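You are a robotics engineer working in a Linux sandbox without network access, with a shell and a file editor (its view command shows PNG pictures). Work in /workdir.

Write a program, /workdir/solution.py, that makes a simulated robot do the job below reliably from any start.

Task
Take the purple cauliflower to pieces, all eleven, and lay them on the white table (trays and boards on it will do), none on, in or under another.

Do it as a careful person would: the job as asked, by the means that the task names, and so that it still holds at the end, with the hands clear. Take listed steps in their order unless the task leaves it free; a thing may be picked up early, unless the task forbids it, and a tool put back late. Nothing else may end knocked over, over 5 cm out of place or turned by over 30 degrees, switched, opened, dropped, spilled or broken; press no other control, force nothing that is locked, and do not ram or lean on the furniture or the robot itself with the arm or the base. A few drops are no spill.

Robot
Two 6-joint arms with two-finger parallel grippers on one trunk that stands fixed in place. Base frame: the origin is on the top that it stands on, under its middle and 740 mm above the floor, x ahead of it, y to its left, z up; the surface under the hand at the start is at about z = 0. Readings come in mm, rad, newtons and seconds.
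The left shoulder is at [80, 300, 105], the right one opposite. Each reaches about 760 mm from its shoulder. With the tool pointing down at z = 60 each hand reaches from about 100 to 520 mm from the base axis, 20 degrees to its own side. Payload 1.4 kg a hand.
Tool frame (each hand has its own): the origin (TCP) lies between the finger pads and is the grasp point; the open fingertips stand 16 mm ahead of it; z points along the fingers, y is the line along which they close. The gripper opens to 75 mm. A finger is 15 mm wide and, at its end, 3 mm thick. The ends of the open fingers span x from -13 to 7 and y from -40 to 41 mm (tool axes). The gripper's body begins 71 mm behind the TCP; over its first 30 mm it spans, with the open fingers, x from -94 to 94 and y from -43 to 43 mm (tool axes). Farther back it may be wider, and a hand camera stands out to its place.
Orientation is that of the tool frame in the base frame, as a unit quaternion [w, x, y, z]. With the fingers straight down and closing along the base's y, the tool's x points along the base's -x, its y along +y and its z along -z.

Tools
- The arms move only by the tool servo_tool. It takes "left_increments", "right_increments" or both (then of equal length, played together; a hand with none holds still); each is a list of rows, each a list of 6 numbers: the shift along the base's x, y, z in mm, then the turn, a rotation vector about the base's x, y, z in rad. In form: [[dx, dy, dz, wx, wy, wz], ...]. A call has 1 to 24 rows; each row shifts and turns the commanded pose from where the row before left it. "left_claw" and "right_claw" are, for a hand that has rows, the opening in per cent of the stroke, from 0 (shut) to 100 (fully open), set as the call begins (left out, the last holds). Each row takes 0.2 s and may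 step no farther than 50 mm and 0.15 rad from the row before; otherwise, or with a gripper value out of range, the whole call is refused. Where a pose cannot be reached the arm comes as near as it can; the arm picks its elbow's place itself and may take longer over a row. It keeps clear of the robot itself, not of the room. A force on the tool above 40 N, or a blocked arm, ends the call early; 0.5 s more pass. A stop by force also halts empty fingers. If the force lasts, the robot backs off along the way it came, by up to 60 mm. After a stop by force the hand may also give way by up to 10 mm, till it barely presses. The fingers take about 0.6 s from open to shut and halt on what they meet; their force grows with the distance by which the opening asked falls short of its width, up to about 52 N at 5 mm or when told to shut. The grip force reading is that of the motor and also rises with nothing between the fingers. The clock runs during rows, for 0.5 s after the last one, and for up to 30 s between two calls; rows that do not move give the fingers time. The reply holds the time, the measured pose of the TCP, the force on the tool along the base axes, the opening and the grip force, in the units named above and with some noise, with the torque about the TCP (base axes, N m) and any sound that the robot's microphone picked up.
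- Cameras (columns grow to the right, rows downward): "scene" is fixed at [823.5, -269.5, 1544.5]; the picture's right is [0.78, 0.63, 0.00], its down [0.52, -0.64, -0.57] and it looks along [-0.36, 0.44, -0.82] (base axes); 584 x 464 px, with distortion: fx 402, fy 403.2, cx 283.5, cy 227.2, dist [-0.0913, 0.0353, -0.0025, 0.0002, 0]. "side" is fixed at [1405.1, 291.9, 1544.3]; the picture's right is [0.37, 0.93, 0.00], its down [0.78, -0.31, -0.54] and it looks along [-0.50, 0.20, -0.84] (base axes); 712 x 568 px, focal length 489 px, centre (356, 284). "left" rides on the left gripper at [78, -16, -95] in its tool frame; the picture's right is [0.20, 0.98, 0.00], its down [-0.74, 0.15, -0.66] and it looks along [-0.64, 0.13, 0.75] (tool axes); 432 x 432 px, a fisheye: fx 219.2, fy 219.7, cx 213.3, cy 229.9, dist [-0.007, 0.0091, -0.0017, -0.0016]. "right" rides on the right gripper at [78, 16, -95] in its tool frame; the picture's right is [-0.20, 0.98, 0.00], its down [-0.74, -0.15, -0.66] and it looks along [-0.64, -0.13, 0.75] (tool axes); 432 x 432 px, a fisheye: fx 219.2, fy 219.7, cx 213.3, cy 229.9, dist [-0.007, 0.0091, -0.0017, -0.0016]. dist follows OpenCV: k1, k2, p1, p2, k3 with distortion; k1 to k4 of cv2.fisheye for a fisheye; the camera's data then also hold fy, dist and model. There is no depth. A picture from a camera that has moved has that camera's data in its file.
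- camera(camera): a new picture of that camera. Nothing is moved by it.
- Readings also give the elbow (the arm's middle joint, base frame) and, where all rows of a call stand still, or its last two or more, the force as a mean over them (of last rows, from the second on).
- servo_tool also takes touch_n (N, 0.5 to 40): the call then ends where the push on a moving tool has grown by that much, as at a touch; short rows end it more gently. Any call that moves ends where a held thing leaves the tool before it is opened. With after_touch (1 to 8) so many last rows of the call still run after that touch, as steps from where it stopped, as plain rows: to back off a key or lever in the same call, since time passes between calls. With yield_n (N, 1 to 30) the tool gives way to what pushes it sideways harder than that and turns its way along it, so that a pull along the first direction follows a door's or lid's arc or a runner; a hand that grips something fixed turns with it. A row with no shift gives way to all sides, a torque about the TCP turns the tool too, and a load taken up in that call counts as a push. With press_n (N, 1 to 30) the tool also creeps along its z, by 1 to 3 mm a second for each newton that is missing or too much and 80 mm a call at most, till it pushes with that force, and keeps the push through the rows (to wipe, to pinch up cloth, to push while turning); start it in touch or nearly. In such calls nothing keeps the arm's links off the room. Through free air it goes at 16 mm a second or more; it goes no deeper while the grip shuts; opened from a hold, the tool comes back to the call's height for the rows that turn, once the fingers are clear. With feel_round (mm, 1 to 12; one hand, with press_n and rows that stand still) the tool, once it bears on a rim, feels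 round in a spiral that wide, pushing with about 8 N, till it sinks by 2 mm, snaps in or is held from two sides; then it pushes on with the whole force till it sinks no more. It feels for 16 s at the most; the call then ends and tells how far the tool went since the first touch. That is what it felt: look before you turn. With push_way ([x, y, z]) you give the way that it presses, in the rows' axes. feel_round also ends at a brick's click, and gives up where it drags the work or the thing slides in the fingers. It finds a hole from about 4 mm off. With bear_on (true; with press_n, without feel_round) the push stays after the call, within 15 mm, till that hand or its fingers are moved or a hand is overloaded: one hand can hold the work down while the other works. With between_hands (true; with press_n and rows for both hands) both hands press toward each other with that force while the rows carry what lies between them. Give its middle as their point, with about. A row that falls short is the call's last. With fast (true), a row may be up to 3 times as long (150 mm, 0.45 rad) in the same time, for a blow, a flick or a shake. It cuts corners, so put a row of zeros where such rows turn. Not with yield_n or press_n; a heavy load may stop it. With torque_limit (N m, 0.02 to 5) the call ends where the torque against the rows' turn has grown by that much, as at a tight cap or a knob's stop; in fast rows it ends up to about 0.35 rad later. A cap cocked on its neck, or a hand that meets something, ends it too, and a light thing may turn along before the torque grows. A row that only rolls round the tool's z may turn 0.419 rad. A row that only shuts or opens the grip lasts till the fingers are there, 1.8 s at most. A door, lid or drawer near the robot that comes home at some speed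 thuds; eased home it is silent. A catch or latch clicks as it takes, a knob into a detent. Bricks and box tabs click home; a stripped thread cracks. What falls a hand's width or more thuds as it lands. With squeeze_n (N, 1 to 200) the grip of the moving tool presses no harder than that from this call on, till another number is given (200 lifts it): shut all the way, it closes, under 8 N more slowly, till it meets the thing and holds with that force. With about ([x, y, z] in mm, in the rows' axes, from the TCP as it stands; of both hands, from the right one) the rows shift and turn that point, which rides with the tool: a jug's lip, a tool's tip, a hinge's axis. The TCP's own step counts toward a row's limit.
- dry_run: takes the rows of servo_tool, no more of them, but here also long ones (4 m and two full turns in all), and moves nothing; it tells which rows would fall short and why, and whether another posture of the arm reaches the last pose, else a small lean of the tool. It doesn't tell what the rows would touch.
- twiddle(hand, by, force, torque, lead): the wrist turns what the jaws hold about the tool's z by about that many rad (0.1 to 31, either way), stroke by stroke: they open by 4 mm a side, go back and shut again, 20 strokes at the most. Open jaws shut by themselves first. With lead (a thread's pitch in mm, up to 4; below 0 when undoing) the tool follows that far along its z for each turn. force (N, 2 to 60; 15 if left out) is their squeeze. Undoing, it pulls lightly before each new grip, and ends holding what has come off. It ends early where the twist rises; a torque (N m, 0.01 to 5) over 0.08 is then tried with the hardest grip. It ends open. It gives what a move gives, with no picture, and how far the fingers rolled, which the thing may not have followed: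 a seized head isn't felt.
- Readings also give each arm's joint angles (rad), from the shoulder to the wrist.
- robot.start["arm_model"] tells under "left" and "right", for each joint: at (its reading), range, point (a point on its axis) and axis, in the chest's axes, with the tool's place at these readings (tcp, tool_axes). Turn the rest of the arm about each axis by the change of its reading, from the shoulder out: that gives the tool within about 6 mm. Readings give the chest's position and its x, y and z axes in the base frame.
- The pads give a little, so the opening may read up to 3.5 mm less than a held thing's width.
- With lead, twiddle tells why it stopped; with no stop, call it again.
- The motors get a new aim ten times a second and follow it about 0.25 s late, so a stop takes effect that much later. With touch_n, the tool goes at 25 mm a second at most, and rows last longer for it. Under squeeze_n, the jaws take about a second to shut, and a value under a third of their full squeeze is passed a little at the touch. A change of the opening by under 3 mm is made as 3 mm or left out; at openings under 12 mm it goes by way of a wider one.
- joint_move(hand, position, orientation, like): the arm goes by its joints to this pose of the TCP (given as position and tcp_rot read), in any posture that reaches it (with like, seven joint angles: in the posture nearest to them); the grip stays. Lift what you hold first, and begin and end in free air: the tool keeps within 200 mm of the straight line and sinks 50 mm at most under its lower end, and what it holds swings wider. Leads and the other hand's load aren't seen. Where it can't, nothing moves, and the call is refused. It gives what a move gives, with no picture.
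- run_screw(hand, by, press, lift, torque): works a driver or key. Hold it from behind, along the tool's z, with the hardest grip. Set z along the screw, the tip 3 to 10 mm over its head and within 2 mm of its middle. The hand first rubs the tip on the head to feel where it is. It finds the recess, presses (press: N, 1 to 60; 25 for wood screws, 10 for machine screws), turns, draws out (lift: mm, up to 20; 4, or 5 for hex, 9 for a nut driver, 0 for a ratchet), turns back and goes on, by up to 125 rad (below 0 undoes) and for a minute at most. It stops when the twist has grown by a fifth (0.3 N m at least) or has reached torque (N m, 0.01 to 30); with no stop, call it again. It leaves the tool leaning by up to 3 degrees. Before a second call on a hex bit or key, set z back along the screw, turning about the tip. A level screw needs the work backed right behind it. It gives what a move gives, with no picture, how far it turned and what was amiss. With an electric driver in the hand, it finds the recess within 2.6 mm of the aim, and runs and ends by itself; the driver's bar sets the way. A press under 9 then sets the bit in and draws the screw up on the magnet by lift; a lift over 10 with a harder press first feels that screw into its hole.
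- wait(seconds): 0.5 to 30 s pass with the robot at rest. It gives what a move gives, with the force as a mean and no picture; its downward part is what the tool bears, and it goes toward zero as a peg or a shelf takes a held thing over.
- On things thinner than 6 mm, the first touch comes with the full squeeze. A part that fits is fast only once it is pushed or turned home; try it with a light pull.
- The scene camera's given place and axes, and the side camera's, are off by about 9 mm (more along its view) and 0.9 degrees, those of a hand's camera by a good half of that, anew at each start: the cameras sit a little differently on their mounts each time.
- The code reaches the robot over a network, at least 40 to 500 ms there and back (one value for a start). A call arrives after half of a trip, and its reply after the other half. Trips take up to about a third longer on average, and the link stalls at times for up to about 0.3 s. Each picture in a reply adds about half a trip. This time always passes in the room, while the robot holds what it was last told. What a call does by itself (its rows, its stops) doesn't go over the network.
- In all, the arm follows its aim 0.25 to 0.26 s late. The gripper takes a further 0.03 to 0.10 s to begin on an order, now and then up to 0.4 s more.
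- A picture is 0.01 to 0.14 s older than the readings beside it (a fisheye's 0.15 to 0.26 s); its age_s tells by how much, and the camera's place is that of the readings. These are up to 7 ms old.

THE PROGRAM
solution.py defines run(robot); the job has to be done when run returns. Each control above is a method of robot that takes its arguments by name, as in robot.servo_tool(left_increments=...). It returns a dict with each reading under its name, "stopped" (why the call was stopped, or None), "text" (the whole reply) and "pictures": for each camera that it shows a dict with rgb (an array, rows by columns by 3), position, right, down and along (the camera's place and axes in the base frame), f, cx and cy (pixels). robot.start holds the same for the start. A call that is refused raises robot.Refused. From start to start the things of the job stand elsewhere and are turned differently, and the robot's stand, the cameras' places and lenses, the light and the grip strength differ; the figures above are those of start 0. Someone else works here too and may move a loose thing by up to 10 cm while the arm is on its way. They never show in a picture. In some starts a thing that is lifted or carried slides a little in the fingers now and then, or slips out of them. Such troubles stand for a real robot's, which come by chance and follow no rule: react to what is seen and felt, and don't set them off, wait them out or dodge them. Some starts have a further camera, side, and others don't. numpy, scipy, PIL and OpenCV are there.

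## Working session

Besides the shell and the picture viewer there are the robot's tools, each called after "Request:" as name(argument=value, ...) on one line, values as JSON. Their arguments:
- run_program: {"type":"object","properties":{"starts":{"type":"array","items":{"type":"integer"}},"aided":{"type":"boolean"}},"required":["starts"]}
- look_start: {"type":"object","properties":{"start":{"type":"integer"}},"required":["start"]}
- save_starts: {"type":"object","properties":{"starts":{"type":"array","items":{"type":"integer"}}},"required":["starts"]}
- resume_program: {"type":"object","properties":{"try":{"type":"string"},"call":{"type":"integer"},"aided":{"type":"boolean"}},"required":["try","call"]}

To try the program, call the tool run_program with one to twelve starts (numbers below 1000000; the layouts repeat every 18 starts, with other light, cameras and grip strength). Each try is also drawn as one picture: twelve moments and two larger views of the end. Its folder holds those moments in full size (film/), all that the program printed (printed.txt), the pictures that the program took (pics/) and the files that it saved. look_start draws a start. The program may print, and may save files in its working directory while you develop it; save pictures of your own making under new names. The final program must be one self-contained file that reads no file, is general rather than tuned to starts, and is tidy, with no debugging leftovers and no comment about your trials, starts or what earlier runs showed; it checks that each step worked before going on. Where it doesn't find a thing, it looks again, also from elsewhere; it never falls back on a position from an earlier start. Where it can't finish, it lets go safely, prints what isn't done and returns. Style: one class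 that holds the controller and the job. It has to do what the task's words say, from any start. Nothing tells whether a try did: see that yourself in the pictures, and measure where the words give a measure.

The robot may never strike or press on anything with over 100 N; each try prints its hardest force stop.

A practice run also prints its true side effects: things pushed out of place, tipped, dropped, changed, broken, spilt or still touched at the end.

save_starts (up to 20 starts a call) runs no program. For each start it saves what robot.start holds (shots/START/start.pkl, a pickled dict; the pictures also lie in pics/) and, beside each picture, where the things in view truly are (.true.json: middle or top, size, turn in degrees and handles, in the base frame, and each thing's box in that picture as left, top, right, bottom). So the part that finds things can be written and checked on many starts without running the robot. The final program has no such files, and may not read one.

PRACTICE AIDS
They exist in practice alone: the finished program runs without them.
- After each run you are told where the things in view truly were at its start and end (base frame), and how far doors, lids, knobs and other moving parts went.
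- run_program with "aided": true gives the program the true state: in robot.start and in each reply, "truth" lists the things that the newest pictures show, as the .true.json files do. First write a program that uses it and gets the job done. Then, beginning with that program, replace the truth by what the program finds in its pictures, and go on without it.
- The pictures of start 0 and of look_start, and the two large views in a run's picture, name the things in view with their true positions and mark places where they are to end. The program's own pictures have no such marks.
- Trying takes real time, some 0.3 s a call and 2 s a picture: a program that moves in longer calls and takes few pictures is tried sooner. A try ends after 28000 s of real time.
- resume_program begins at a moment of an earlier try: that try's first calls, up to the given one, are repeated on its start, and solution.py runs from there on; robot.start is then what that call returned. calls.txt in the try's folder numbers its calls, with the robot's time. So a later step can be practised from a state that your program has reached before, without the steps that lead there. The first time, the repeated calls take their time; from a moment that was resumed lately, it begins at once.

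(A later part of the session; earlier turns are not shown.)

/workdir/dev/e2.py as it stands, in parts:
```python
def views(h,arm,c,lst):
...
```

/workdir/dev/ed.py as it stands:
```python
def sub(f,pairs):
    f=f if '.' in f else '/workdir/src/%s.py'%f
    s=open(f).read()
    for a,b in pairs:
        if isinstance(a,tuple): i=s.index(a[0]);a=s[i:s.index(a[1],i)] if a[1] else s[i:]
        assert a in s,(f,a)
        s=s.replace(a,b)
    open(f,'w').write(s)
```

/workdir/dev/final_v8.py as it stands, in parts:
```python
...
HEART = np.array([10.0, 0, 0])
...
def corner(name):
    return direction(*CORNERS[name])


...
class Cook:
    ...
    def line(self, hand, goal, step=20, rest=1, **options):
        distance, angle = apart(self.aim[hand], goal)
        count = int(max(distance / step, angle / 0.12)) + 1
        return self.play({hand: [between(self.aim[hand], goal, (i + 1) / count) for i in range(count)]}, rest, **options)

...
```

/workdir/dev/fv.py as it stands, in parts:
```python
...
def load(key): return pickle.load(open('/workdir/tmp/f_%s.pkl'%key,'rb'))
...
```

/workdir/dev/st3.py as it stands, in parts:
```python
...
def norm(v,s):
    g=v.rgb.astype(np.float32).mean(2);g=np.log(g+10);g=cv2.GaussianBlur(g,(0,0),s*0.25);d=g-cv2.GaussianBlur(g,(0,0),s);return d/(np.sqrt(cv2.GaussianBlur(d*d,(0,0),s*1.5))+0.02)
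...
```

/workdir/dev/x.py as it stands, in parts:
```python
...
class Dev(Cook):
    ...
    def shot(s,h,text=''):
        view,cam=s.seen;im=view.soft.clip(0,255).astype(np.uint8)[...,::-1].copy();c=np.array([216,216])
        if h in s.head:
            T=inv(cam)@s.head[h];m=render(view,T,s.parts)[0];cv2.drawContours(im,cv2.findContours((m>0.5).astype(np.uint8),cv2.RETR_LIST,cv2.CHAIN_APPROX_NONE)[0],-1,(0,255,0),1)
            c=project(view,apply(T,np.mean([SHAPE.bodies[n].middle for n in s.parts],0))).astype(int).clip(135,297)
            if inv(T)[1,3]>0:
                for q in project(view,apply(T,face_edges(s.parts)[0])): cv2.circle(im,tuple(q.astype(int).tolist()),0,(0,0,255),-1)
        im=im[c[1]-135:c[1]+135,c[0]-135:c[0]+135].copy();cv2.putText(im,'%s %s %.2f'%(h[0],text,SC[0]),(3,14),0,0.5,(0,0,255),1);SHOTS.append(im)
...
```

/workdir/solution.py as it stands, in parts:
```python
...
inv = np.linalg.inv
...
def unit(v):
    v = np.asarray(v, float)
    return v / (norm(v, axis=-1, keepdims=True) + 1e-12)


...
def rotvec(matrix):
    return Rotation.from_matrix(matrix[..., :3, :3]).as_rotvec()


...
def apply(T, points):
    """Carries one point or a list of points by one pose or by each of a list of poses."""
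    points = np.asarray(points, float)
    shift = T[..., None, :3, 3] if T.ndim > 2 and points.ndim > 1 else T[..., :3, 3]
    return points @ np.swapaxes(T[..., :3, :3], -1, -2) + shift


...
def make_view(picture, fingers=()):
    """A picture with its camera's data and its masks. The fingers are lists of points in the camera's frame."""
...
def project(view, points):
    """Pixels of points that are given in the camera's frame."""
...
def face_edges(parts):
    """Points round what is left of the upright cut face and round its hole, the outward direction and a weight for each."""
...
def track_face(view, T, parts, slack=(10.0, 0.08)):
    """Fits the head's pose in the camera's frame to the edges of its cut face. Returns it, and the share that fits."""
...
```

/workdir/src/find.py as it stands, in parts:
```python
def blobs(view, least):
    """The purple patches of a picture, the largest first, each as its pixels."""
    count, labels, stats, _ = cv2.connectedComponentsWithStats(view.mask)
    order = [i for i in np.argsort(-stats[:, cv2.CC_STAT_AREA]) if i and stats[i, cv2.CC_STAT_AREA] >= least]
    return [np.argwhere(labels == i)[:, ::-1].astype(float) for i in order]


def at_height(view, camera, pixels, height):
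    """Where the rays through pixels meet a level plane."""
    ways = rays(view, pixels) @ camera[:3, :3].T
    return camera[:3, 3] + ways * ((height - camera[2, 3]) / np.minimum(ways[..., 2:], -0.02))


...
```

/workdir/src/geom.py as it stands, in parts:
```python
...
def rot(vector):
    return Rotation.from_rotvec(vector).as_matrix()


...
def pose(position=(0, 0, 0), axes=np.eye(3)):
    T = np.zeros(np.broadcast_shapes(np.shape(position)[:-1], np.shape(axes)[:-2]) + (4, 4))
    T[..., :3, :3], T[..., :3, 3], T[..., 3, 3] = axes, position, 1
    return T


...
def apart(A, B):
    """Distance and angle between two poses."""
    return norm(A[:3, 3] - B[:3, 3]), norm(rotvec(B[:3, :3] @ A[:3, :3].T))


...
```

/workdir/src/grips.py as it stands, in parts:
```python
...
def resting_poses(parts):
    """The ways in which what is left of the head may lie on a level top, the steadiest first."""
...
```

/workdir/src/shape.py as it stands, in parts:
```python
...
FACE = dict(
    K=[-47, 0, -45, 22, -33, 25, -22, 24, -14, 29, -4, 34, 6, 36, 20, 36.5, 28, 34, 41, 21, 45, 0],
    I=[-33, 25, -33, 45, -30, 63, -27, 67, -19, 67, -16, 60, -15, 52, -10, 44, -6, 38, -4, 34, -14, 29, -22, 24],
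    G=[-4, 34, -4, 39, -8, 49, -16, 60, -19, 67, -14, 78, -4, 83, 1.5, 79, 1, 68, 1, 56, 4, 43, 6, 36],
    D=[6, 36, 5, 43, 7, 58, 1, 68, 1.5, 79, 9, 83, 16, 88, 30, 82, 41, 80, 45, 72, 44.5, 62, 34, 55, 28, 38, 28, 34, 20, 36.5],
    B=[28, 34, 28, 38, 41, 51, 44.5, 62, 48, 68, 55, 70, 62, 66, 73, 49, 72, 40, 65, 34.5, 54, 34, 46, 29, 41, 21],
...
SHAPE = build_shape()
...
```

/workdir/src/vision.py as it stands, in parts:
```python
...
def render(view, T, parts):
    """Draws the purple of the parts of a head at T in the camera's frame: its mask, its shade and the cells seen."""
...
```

Request:
resume_program(try="158_start142", call=183)

```text
start 142: the program ran to its end; ended at 526 s after 23 calls; force stops 0; side effects: none; picture: runs/165_start142/film.png
truly, at the start (base frame, mm): white table top [345.0, -31.0, 0.0], turned 90.0 degrees; purple cauliflower middle [199.0, 7.0, 31.0], turned 107.0 degrees; purple floret middle [185.0, 56.0, 55.0], turned 107.0 degrees; purple floret middle [192.0, 31.0, 71.0], turned 107.0 degrees; purple floret middle [214.0, 42.0, 56.0], turned 107.0 degrees; purple floret middle [229.0, 42.0, 32.0], turned 107.0 degrees; purple floret middle [206.0, 7.0, 67.0], turned 107.0 degrees; purple floret middle [232.0, 16.0, 38.0], turned 107.0 degrees; purple floret middle [207.0, -11.0, 55.0], turned 107.0 degrees; purple floret middle [225.0, -5.0, 35.0], turned 107.0 degrees; yellow parts board middle [210.0, 32.0, 6.0], turned -73.0 degrees
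truly, at the end (base frame, mm): white table top [345.0, -31.0, 0.0], turned 90.0 degrees; purple cauliflower middle [449.0, -307.0, 58.0], turned 54.0 degrees; purple floret middle [485.0, -257.0, 57.0], turned 54.0 degrees; purple floret middle [494.0, -278.0, 41.0], turned 54.0 degrees; purple floret middle [468.0, -260.0, 35.0], turned 54.0 degrees; purple floret middle [464.0, 263.0, 14.0], turned -156.0 degrees; purple floret middle [470.0, -289.0, 23.0], turned 54.0 degrees; purple floret middle [445.0, -276.0, 25.0], turned 54.0 degrees; purple floret middle [468.0, -325.0, 32.0], turned 54.0 degrees; purple floret middle [437.0, -301.0, 27.0], turned 54.0 degrees; purple floret middle [451.0, -334.0, 43.0], turned 54.0 degrees; purple floret middle [429.0, -318.0, 39.0], turned 54.0 degrees; yellow parts board middle [210.0, 32.0, 6.0], turned -73.0 degrees
```

```bash
cd /workdir && cp dev/final_v8.py solution.py; r=$(ls runs | tail -1); grep -v '^$' runs/$r/printed.txt | cut -c1-300; cat > dev/t46.py <<'EOF'
import pickle,sys
exec(open('/workdir/dev/final_v8.py').read())
np.set_printoptions(suppress=True,precision=1,linewidth=200)
parts='ABCEFGHIJK';ims=[];fits=[]
for r in pickle.load(open('/workdir/dev/dome/views.pkl','rb')):
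    v=make_view(r['pic']);T=inv(r['cam'])@r['head'];sc=0
    if unit(inv(T)[:3,3])[1]>0.4:
        T,sc=track_face(v,T,parts,(10,.12));T,sc=track_face(v,T,parts,(4,.06))
    fits.append(T);print('%.2f'%sc,(r['cam']@T)[:3,3],np.degrees(rotvec(inv(r['head'])@r['cam']@T)))
    c=project(v,apply(T,[15,-10,10])).astype(int).clip(100,332)-100
    im=cv2.resize(np.array(r['pic']['rgb'])[c[1]:c[1]+200,c[0]:c[0]+200,::-1],None,fx=2,fy=2,interpolation=cv2.INTER_CUBIC)
    for q in project(v,apply(T,face_edges(parts)[0])): cv2.circle(im,tuple(((q-c+.5)*2).astype(int).tolist()),1,(0,0,255),-1)
    ims.append(im)
while len(ims)%4: ims.append(0*im)
cv2.imwrite('/workdir/tmp/o.png',np.vstack([np.hstack(ims[i:i+4]) for i in range(0,len(ims),4)]));pickle.dump(fits,open('/workdir/dev/dome/fits.pkl','wb'))
EOF
python3 dev/t46.py
```

```text
key e5476r
[0, 1, -1] True
[0.3, 1, -1] True
[-0.3, 1, -1] True
[0, 0.6, -1] True
[0, 0.3, -1] True
[0.2, 0.1, -1] True
[-0.2, 0.1, -1] True
[0, 1, -0.5] False
[0, 1, -1] True
[0, 0.3, -1] True
0.58 [ 464.7 -282.4   85.9] [0.  4.4 6.8]
0.57 [ 464.1 -280.    85.4] [0.2 3.7 6. ]
0.65 [ 465.5 -283.8   88.1] [-1.   4.   5.7]
0.55 [ 465.3 -281.7   84.5] [-0.8  3.4  6.1]
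0.00 [ 461.8 -276.8   86.8] [ 0.  0. -0.]
0.00 [ 461.8 -276.8   86.8] [ 0.  0. -0.]
0.00 [ 461.8 -276.8   86.8] [ 0.  0. -0.]
0.58 [ 463.2 -281.6   85.6] [0.  4.1 6.5]
0.00 [ 461.8 -276.8   86.8] [ 0.  0. -0.]
```

View /workdir/tmp/o.png

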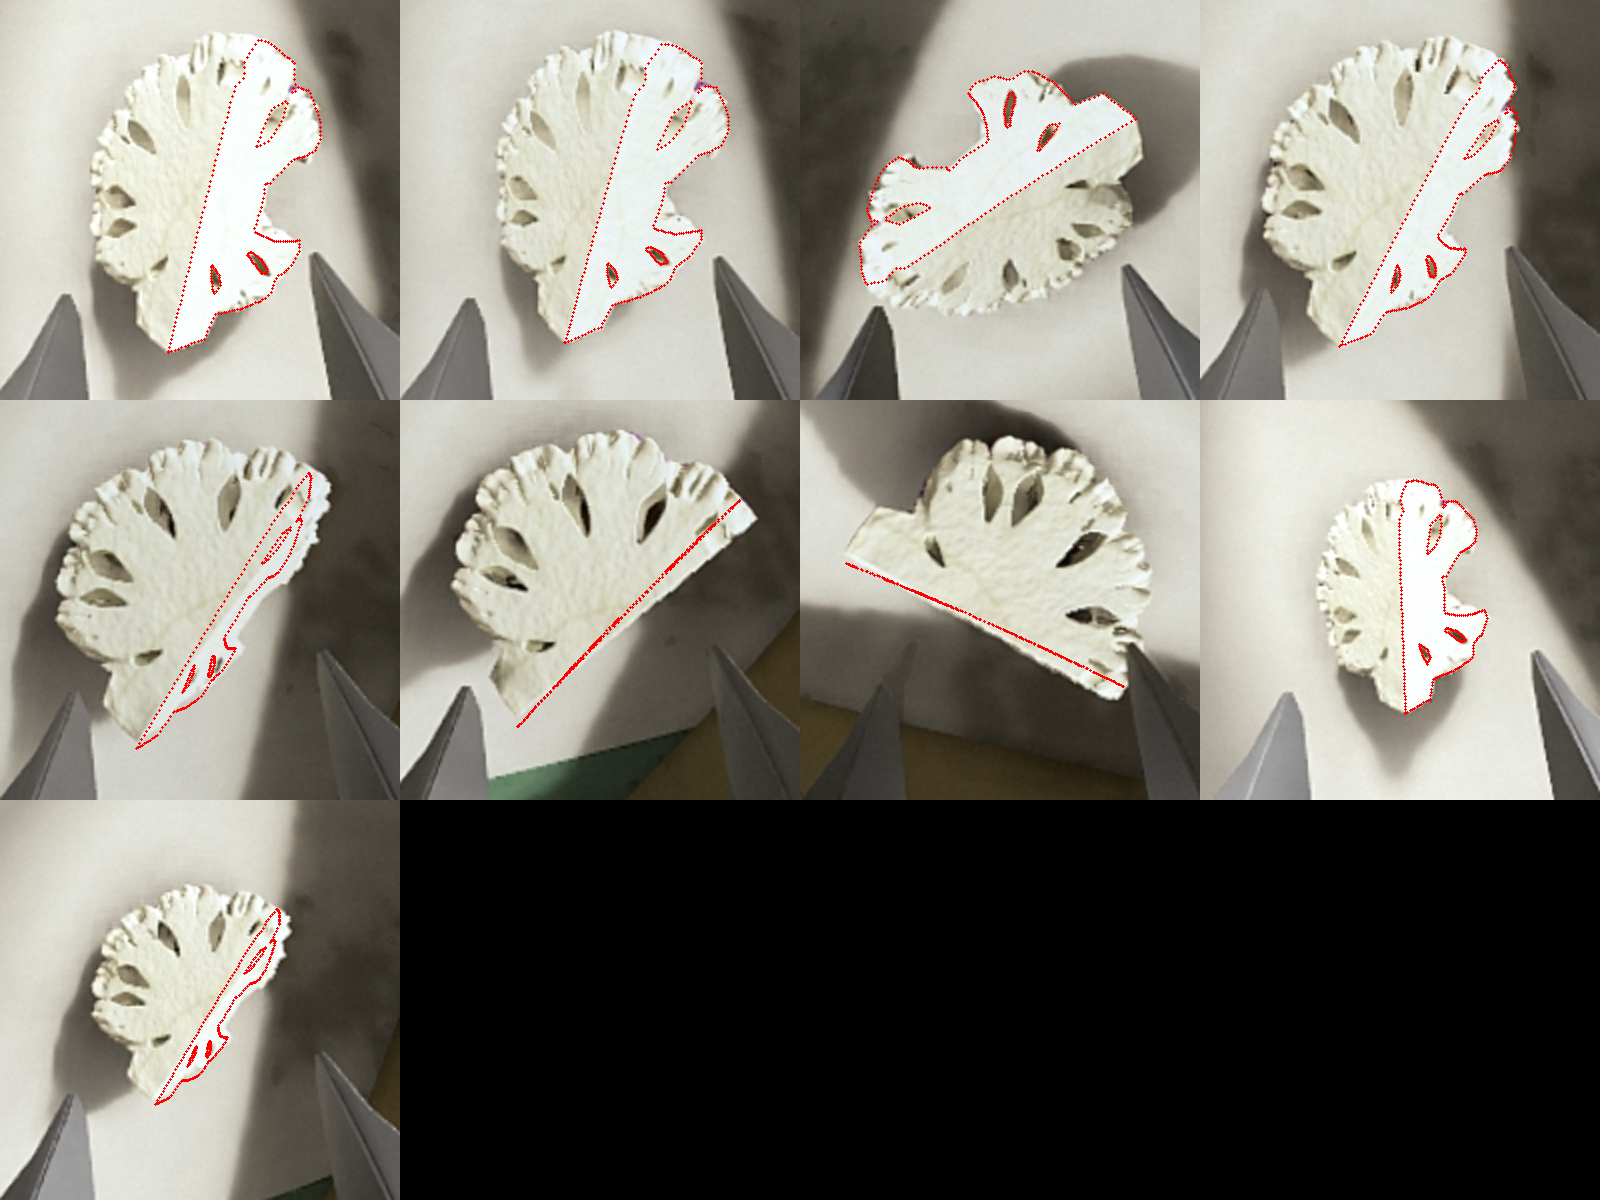

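```bash
cd /workdir && cat > dev/t47.py <<'EOF'
import pickle,sys
exec(open('/workdir/dev/final_v8.py').read())
V=pickle.load(open('/workdir/dev/dome/views.pkl','rb'));F=pickle.load(open('/workdir/dev/dome/fits.pkl','rb'))
H=V[3]['cam']@F[3];k=6
xs=np.arange(-100,60,1/k);zs=np.arange(-10,95,1/k)   # x'=-x, z'=-y
G=np.stack(np.meshgrid(xs,zs),-1);P=np.stack([-G[...,0],-G[...,1],0*G[...,0]],-1);ims=[]
for i in (3,0,4,5):
    v=make_view(V[i]['pic']);T=F[i] if i<4 else inv(V[i]['cam'])@H
    q=project(v,apply(T,P)).astype(np.float32);im=cv2.remap(np.array(V[i]['pic']['rgb'])[...,::-1].copy(),q[...,0],q[...,1],cv2.INTER_CUBIC)
    im=np.clip((im.astype(float)-70)*1.4,0,255).astype(np.uint8)[::-1].copy()
    for x in range(-100,60,10):
        for z in range(-10,95,10):
            p=(int((x+100)*k),int(len(zs)-1-(z+10)*k));cv2.circle(im,p,2,(255,0,0),-1)
            if z==-10: cv2.putText(im,str(x),(p[0]-10,p[1]-6),0,0.45,(0,0,255),1)
            if x==-100: cv2.putText(im,str(z),(p[0]+4,p[1]+4),0,0.45,(0,0,255),1)
    for c in 'AC CF FH HJ Js'.split():
        d=corner(c);a,b=[HEART+d*r for r in(30,90)];cv2.line(im,*[(int((100-p[0])*k),int(len(zs)-1-(10-p[1])*k)) for p in(a,b)],(0,160,0),1)
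    ims.append(im)
cv2.imwrite('/workdir/tmp/o.png',np.vstack([np.hstack(ims[:2]),np.hstack(ims[2:])]))
EOF
python3 dev/t47.py
```

```text
(no output)
```

View /workdir/tmp/o.png

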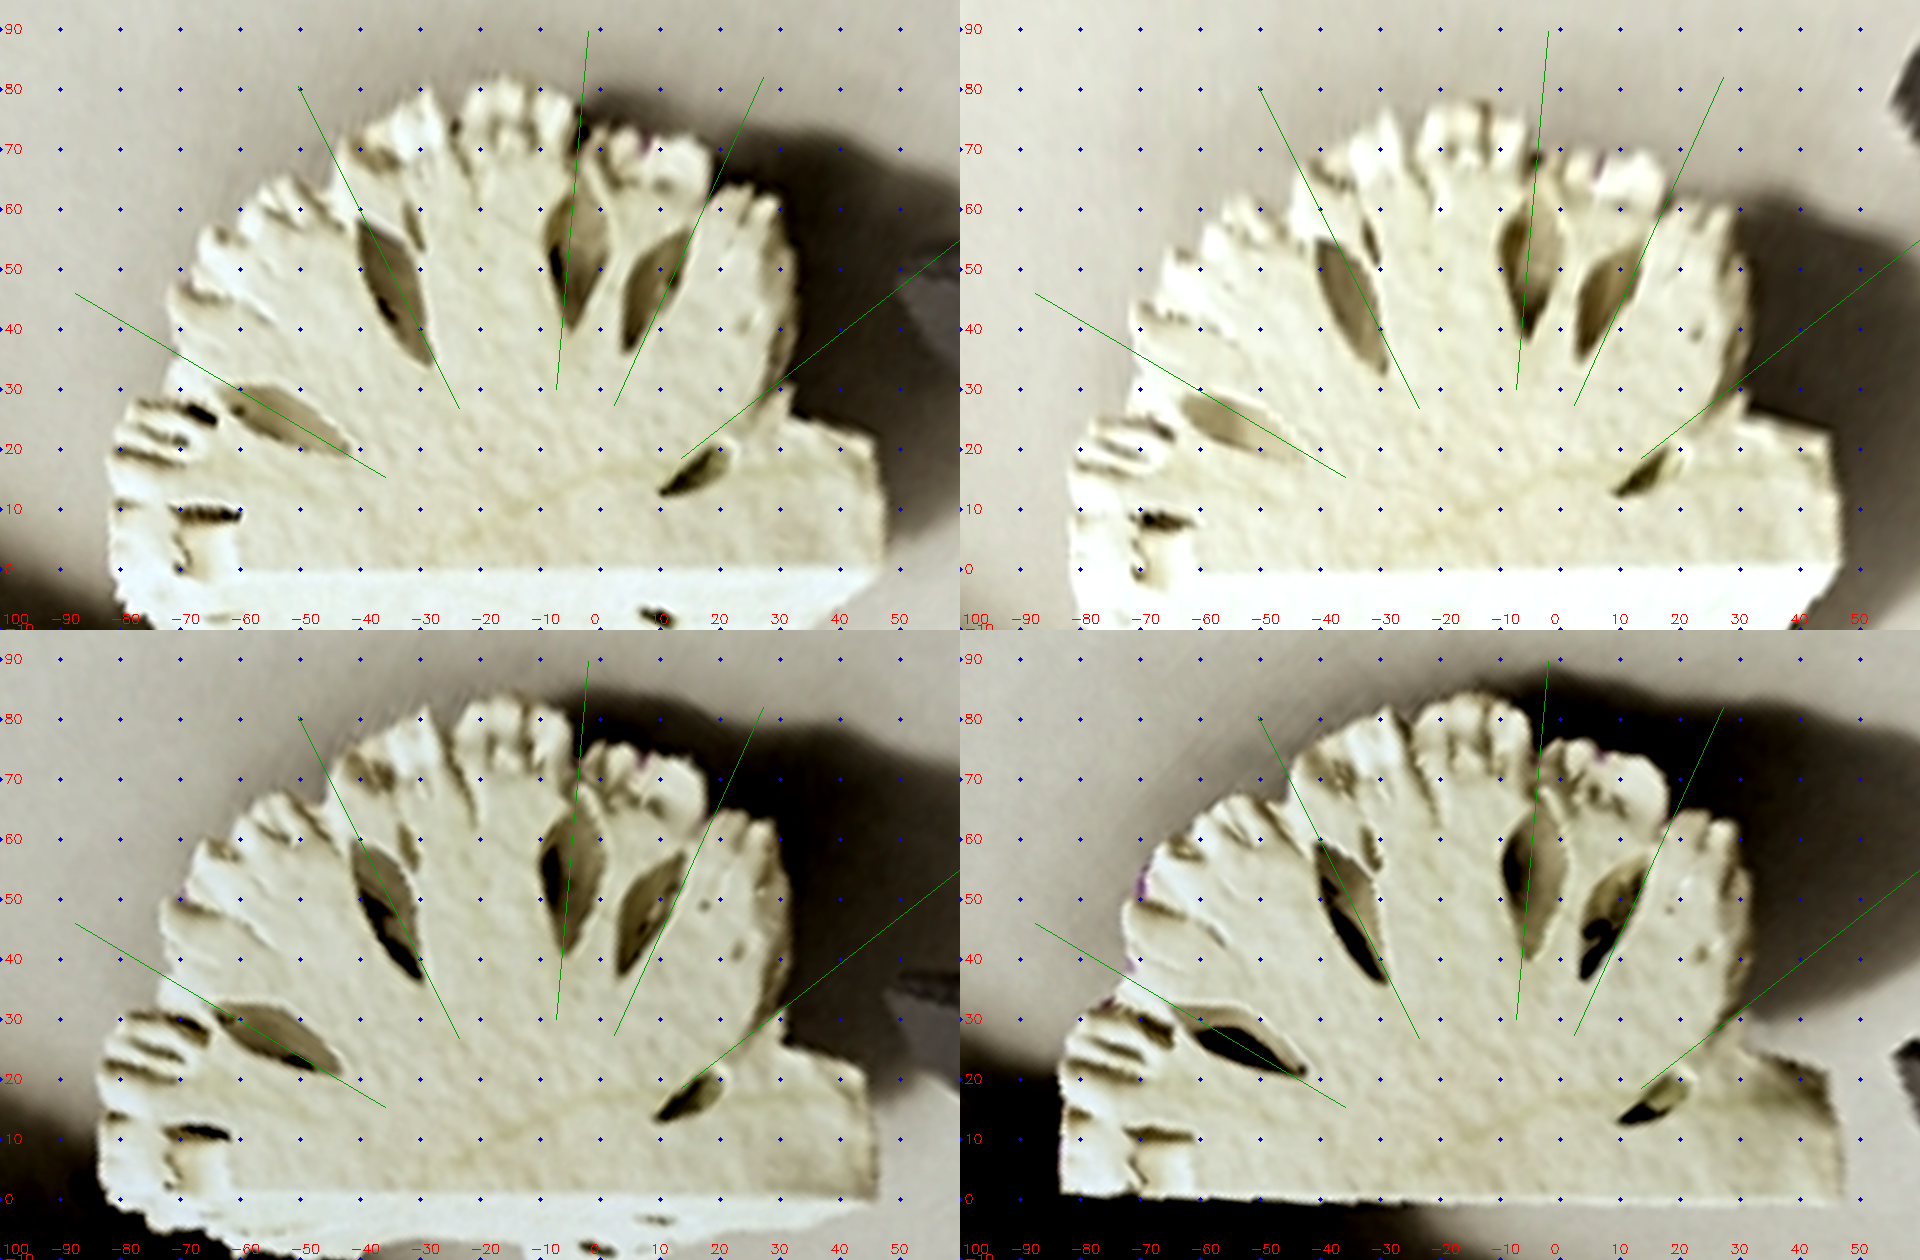

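```bash
cd /workdir && cat dev/ed.py && cat > /tmp/e1.py <<'EOF'
import sys;sys.path.insert(0,'/workdir/dev')
from ed import sub
sub('shape',[("# What each part shows on the upright cut face, as corners x, z.\nFACE = dict(","# What each part shows on the upright cut face, as corners x, z, and on the underside, as corners x, -y.\nFACES = dict("),
("66, 4, 61, 0.5, 45, 0])\nHOLE = [-22, 20, -19, 22.5, -14, 20, -8.5, 13, -15, 15.5]  # a dark pit in that face\n",
"""66, 4, 61, 0.5, 45, 0]), dict(
    K=[-47, 0, -45, 21.5, -31, 25.5, -23, 24, -4.5, 36, 5, 39, 29, 35, 42, 20, 45, 0],
    J=[-23, 24, -29, 32, -32, 42, -32, 53, -29, 62, -24, 64, -18, 61, -15.5, 57, -13, 47, -4.5, 36],
    H=[-4.5, 36, -3.5, 43, -8, 53, -15.5, 57, -18, 61, -18, 69, -14, 73, 2, 75, 3.5, 71, 3, 66, -1, 54, 5, 39],
    F=[5, 39, 9.5, 50, 9.5, 57, 3, 66, 3.5, 71, 5, 79, 14, 83, 29, 80, 44, 70, 45, 64, 40.5, 58.5, 33, 53, 29, 43, 29, 35],
    C=[29, 35, 37, 43, 40.5, 52, 40.5, 58.5, 45, 64, 53, 66.5, 66, 57, 72, 46, 73, 31, 63, 29.5, 54, 30.5, 47, 26, 42, 20],
    A=[42, 20, 52, 21.5, 60, 25, 63, 29.5, 73, 31, 79, 28, 83, 19, 82, 0, 45, 0])
MIRRORS = np.array([[X, Y, Z], [X, -Z, -Y]])  # from the upright cut face to each of the two
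HOLE = [-22, 20, -19, 22.5, -14, 20, -8.5, 13, -15, 15.5]  # a dark pit in both
""")])
sub('face',[('''@functools.lru_cache(None)
def face_edges(parts):
    """Points round what is left of the upright cut face and round its hole, the outward direction and a weight for each."""
    drawn = np.zeros((440, 640), np.uint8)
    for corners, value in [(FACE[name], 1) for name in set(parts) & set(FACE)] + [(HOLE, 0)]:''',
'''def faces_shown(T):
    """How squarely each cut face of a head at T in the camera's frame is turned to the camera."""
    return unit(MIRRORS @ inv(T)[:3, 3] - [15, 0, 30])[:, 1]


@functools.lru_cache(None)
def face_edges(parts, side):
    """Points round what is left of a cut face and round its hole, the outward direction and a weight for each."""
    drawn = np.zeros((440, 640), np.uint8)
    for corners, value in [(corners, 1) for name, corners in sorted(FACES[side].items()) if name in parts] + [(HOLE, 0)]:'''),
("    return points, out, np.where(","    return points @ MIRRORS[side], out @ MIRRORS[side], np.where("),
('''to the edges of its cut face. Returns it, and the share that fits."""
    points, outward, worth = face_edges(parts)
''','''to the edges of a cut face. Returns it, and the share that fits."""
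    side = faces_shown(T).argmax()
    points, outward, worth = face_edges(parts, side)
'''),
("    middle, start = points.mean(0), T\n","    middle, start, pit, normal = points.mean(0), T, pit @ MIRRORS[side], Y @ MIRRORS[side]\n"),
("np.cross(Y, outward)","np.cross(normal, outward)"),
("middle)[1] > 0.25","middle) @ normal > 0.25")])
sub('ctl',[("if face or unit(apply(inv(head), camera[:3, 3]) - [15, 0, 30])[1] > 0.55:","if face or faces_shown(starts[0]).max() > 0.55:"),
("It goes by the cut face if told","It goes by a cut face if told")])
EOF
python3 /tmp/e1.py; sed -i 's/face_edges(s.parts)\[0\]/face_edges(s.parts,faces_shown(T).argmax())[0]/; s/if inv(T)\[1,3\]>0:/if faces_shown(T).max()>0.1:/' dev/x.py
cat > dev/lib.py <<'EOF'
import pickle,sys,json,glob,time
exec(''.join(open('/workdir/src/%s.py'%n).read() for n in 'head tables geom shape vision find face arm grips stage ctl job'.split()))
np.set_printoptions(suppress=True,precision=2,linewidth=200)
def load(f):
    p=json.load(open(f[:-4]+'.json'));p['rgb']=cv2.imread(f)[...,::-1].copy();return p
def tile(v,T,parts,text='',size=200):
    c=project(v,apply(T,[15,-10,10])).astype(int).clip(size//2,432-size//2)-size//2
    im=v.soft.clip(0,255).astype(np.uint8)[...,::-1].copy();m=render(v,T,parts)[0]
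    cv2.drawContours(im,cv2.findContours((m>0.5).astype(np.uint8),cv2.RETR_LIST,cv2.CHAIN_APPROX_NONE)[0],-1,(0,255,0),1)
    im=cv2.resize(im[c[1]:c[1]+size,c[0]:c[0]+size],(300,300),interpolation=cv2.INTER_CUBIC)
    if faces_shown(T).max()>0.1:
        for q in project(v,apply(T,face_edges(parts,faces_shown(T).argmax())[0])): cv2.circle(im,tuple(((q-c+.5)*300/size).astype(int).tolist()),1,(0,0,255),-1)
    cv2.putText(im,text,(3,14),0,0.5,(255,0,0),1);return im
def sheet(ims,cols=5,f='/workdir/tmp/o.png'):
    ims=list(ims)
    while len(ims)%cols: ims.append(0*ims[0])
    cv2.imwrite(f,np.vstack([np.hstack(ims[i:i+cols]) for i in range(0,len(ims),cols)]))
EOF
cat > dev/t48.py <<'EOF'
exec(open('/workdir/dev/lib.py').read())
parts='ABCEFGHIJK';ims=[]
for p in ('ABCEFGHIJK','ABCEFHIJK','ACEFHIJK','ACEFHJK','ACEFHK','ACEFK','ACFK','ACK','AK'): print(p,[ (T[2,:3].round(1).tolist()) for T in resting_poses(p)])
for r in pickle.load(open('/workdir/dev/dome/views.pkl','rb')):
    v=make_view(r['pic']);T0=inv(r['cam'])@r['head'];t=time.time()
    T,sc=track_face(v,T0,parts,(12,.15))
    print('%.2f'%sc,faces_shown(T),(r['cam']@T)[:3,3],np.degrees(rotvec(inv(r['head'])@r['cam']@T)),(r['cam']@T)[2,:3],'%.1fs'%(time.time()-t));ims.append(tile(v,T,parts,'%.2f'%sc))
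sheet(ims)
EOF
python3 dev/t48.py; git -C /workdir status 2>/dev/null | head -1; nproc
```

```text
def sub(f,pairs):
    f=f if '.' in f else '/workdir/src/%s.py'%f
    s=open(f).read()
    for a,b in pairs:
        if isinstance(a,tuple): i=s.index(a[0]);a=s[i:s.index(a[1],i)] if a[1] else s[i:]
        assert a in s,(f,a)
        s=s.replace(a,b)
    open(f,'w').write(s)
ABCEFGHIJK [[0.0, 0.0, 1.0], [0.0, -1.0, -0.0], [-0.2, 0.8, -0.6], [0.3, 0.8, -0.5], [-0.3, 0.3, -0.9], [0.0, -0.8, 0.6], [-0.1, -0.8, -0.6], [-0.3, 0.8, 0.5]]
ABCEFHIJK [[0.0, 0.0, 1.0], [0.0, -1.0, -0.0], [-0.2, 0.8, -0.6], [0.3, 0.8, -0.5], [0.2, 0.4, -0.9], [-0.3, 0.3, -0.9], [0.0, -0.8, 0.6], [-0.0, -0.4, -0.9], [-0.3, 0.8, 0.5], [-0.1, -0.8, -0.6]]
ACEFHIJK [[0.0, 0.0, 1.0], [0.0, -1.0, -0.0], [-0.0, 0.9, -0.5], [0.4, 0.5, -0.8], [0.4, 0.8, -0.3], [-0.3, -0.2, -0.9], [-0.7, 0.2, -0.7], [0.0, -0.8, 0.6], [-0.1, -0.8, -0.6], [-0.3, 0.8, 0.5]]
ACEFHJK [[0.0, 0.0, 1.0], [0.0, -1.0, -0.0], [-0.0, 0.9, -0.5], [0.2, -0.5, -0.8], [-0.5, 0.8, -0.5], [0.6, -0.1, -0.8], [0.4, 0.5, -0.8], [-0.7, 0.2, -0.7], [-0.2, -0.0, -1.0], [-0.3, 0.8, 0.5], [0.0, -0.8, 0.6]]
ACEFHK [[0.0, 0.0, 1.0], [0.0, -1.0, -0.0], [-0.5, 0.8, -0.5], [0.1, -0.7, -0.7], [-0.0, 0.9, -0.5], [-0.7, 0.2, -0.7], [-0.3, -0.2, -0.9], [0.6, -0.1, -0.8], [-0.3, 0.8, 0.5], [0.0, -0.8, 0.6], [0.7, 0.6, -0.3]]
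ACEFK [[0.0, 0.0, 1.0], [0.0, -1.0, -0.0], [0.1, -0.7, -0.7], [-0.7, 0.2, -0.7], [-0.5, 0.8, -0.5], [-0.3, -0.2, -0.9], [0.7, 0.6, -0.3], [0.0, -0.8, 0.6], [0.6, 0.4, -0.7], [0.7, 0.7, 0.3]]
ACFK [[0.0, 0.0, 1.0], [0.0, -1.0, -0.0], [0.1, -0.2, -1.0], [0.1, -0.7, -0.7], [-0.4, 0.6, -0.7], [0.0, -0.8, 0.6], [-0.7, 0.2, -0.7], [-0.8, 0.6, -0.3], [0.7, 0.6, -0.3], [-0.5, 0.8, 0.3], [0.7, 0.7, 0.3]]
ACK [[0.0, 0.0, 1.0], [0.0, -1.0, -0.0], [-0.0, -0.4, -0.9], [0.3, 0.0, -1.0], [0.4, 0.5, -0.8], [0.4, 0.8, -0.3], [-0.1, -0.8, -0.6], [0.0, -0.8, 0.6], [0.3, 0.6, 0.7], [-0.7, 0.2, -0.7]]
AK [[0.0, 0.0, 1.0], [0.0, -1.0, -0.0], [0.1, 0.7, -0.7], [0.0, 0.2, -1.0], [0.2, 1.0, -0.2], [-0.0, -0.4, -0.9], [0.0, -0.8, 0.6], [0.0, 0.5, 0.8], [-0.1, 0.9, 0.4], [-0.1, -0.8, -0.6]]
0.58 [0.58 0.65] [ 464.67 -283.29   85.95] [-1.48  4.29  7.96] [ 0.    0.81 -0.59] 2.4s
0.57 [0.57 0.58] [ 463.79 -280.47   88.  ] [-2.8   5.24  8.03] [ 0.01  0.82 -0.57] 2.3s
0.66 [0.63 0.61] [ 465.48 -283.75   88.13] [-0.99  3.99  5.63] [-0.03  0.8  -0.59] 1.9s
0.64 [0.38 0.8 ] [ 464.7  -282.86   85.94] [-0.99  5.03  7.5 ] [ 0.    0.81 -0.59] 2.1s
0.67 [0.17 0.92] [ 465.25 -281.43   84.69] [0.1  6.01 6.66] [ 0.    0.79 -0.61] 2.0s
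0.76 [-0.04  0.95] [ 465.08 -279.63   86.23] [-0.49  4.88  5.36] [-0.03  0.8  -0.6 ] 2.1s
0.81 [-0.04  0.97] [ 463.1  -282.32   86.93] [2.93 0.71 4.15] [-0.09  0.76 -0.64] 2.1s
0.58 [0.63 0.65] [ 463.27 -281.46   85.68] [0.   3.98 6.37] [-0.02  0.79 -0.61] 1.8s
0.65 [0.19 0.93] [ 463.66 -281.62   84.82] [1.05 7.58 6.52] [ 0.02  0.78 -0.62] 2.2s
2
```

```bash
cd /workdir && cat > dev/t49.py <<'EOF'
exec(open('/workdir/dev/lib.py').read())
parts='ABCEFGHIJK';ims=[]
V=pickle.load(open('/workdir/dev/dome/views.pkl','rb'));F=pickle.load(open('/workdir/dev/dome/fits.pkl','rb'));H=V[3]['cam']@F[3]
cases=[(str(i),make_view(r['pic']),r['cam']) for i,r in enumerate(V)]
for f in '232_right 234_right 239_right 242_right 294_right 297_left 245_right'.split():
    v=make_view(load('dev/dome/%s.png'%f));cases.append((f,v,v.pose))
for n,v,cam in cases:
    B=[b for b in blobs(v,25) if norm(at_height(v,cam,b.mean(0),30)-apply(H,[20,-30,30]))<130]
    print(n,[len(b) for b in B],faces_shown(inv(cam)@H),end=' ')
    if not B: print();continue
    blob=np.vstack(B);real=np.zeros_like(v.grey);real[blob[:,1].astype(int),blob[:,0].astype(int)]=1;tried=[]
    for rest in resting_poses(parts):
        for turn in np.radians(np.arange(0,360,15)):
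            T=pose(axes=rot(turn*Z))@rest;dome=apply(T,SHAPE.cells[np.isin(SHAPE.owner,list(parts))]).mean(0)
            T=pose(at_height(v,cam,blob.mean(0),dome[2])-dome)@T
            for again in (True,False):
                mask=render(v,inv(cam)@T,parts)[0]
                if again and mask.any():
                    a,b=at_height(v,cam,[blob.mean(0),np.argwhere(mask).mean(0)[::-1]],dome[2]);T=pose(a-b)@T
            tried.append(((mask*real).sum()/np.maximum(mask,real).sum(),T))
    tried.sort(key=lambda t:-t[0])
    print([(i,round(float(s),2),int(norm(apply(T,[15,-10,10])-apply(H,[15,-10,10]))),int(57*apart(T,H)[1])) for i,(s,T) in enumerate(tried) if apart(T,H)[1]<0.36])
EOF
time python3 dev/t49.py
```

```text
0 [] [0.58 0.65] 
1 [] [0.56 0.62] 
2 [] [0.64 0.61] 
3 [] [0.39 0.8 ] 
4 [] [0.18 0.92] 
5 [] [-0.04  0.96] 
6 [] [0.02 0.97] 
7 [] [0.64 0.64] 
8 [] [0.21 0.93] 
232_right [230, 155] [0.5  0.36] [(10, 0.12, 35, 15), (17, 0.1, 47, 10), (98, 0.04, 53, 20), (182, 0.0, 98, 17)]
234_right [] [0.03 0.93] 
239_right [116] [0.13 0.8 ] [(3, 0.16, 42, 15), (162, 0.0, 49, 10), (163, 0.0, 63, 20), (174, 0.0, 135, 17)]
242_right [424] [0.09 0.7 ] [(2, 0.37, 33, 15), (3, 0.32, 33, 10), (170, 0.01, 41, 20), (186, 0.0, 97, 17)]
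294_right [431] [0.1 0.7] [(0, 0.38, 33, 15), (3, 0.34, 34, 10), (165, 0.03, 39, 20), (186, 0.0, 97, 17)]
297_left [236] [-0.18  0.93] [(6, 0.15, 64, 17), (51, 0.07, 98, 20), (127, 0.04, 97, 10), (180, 0.02, 98, 15)]
245_right [] [-0.01  0.97] 
real	0m33.861s
user	0m57.036s
sys	0m6.293s
```

```bash
cd /workdir && cat > dev/t50.py <<'EOF'
exec(open('/workdir/dev/lib.py').read())
V=pickle.load(open('/workdir/dev/dome/views.pkl','rb'))
cases=[make_view(r['pic']) for r in V[::2]]+[make_view(load('dev/dome/%s.png'%f)) for f in '226_left 228_left 232_right 234_right 237_left 239_right 242_right'.split()]
ims=[]
def slits(view):
    light=cv2.GaussianBlur(view.grey,(0,0),0.8)
    ground=cv2.morphologyEx(light,cv2.MORPH_CLOSE,cv2.getStructuringElement(cv2.MORPH_ELLIPSE,(13,13)))
    return (light<0.8*ground)&(ground>0.7*np.percentile(light,85))&(view.fingers+view.mask==0)
for v in cases:
    m=slits(v);im=v.soft.clip(0,255).astype(np.uint8)[...,::-1].copy();im[m]=(0,0,255);ims.append(im)
sheet(ims,4)
EOF
python3 dev/t50.py
```

```text
(no output)
```

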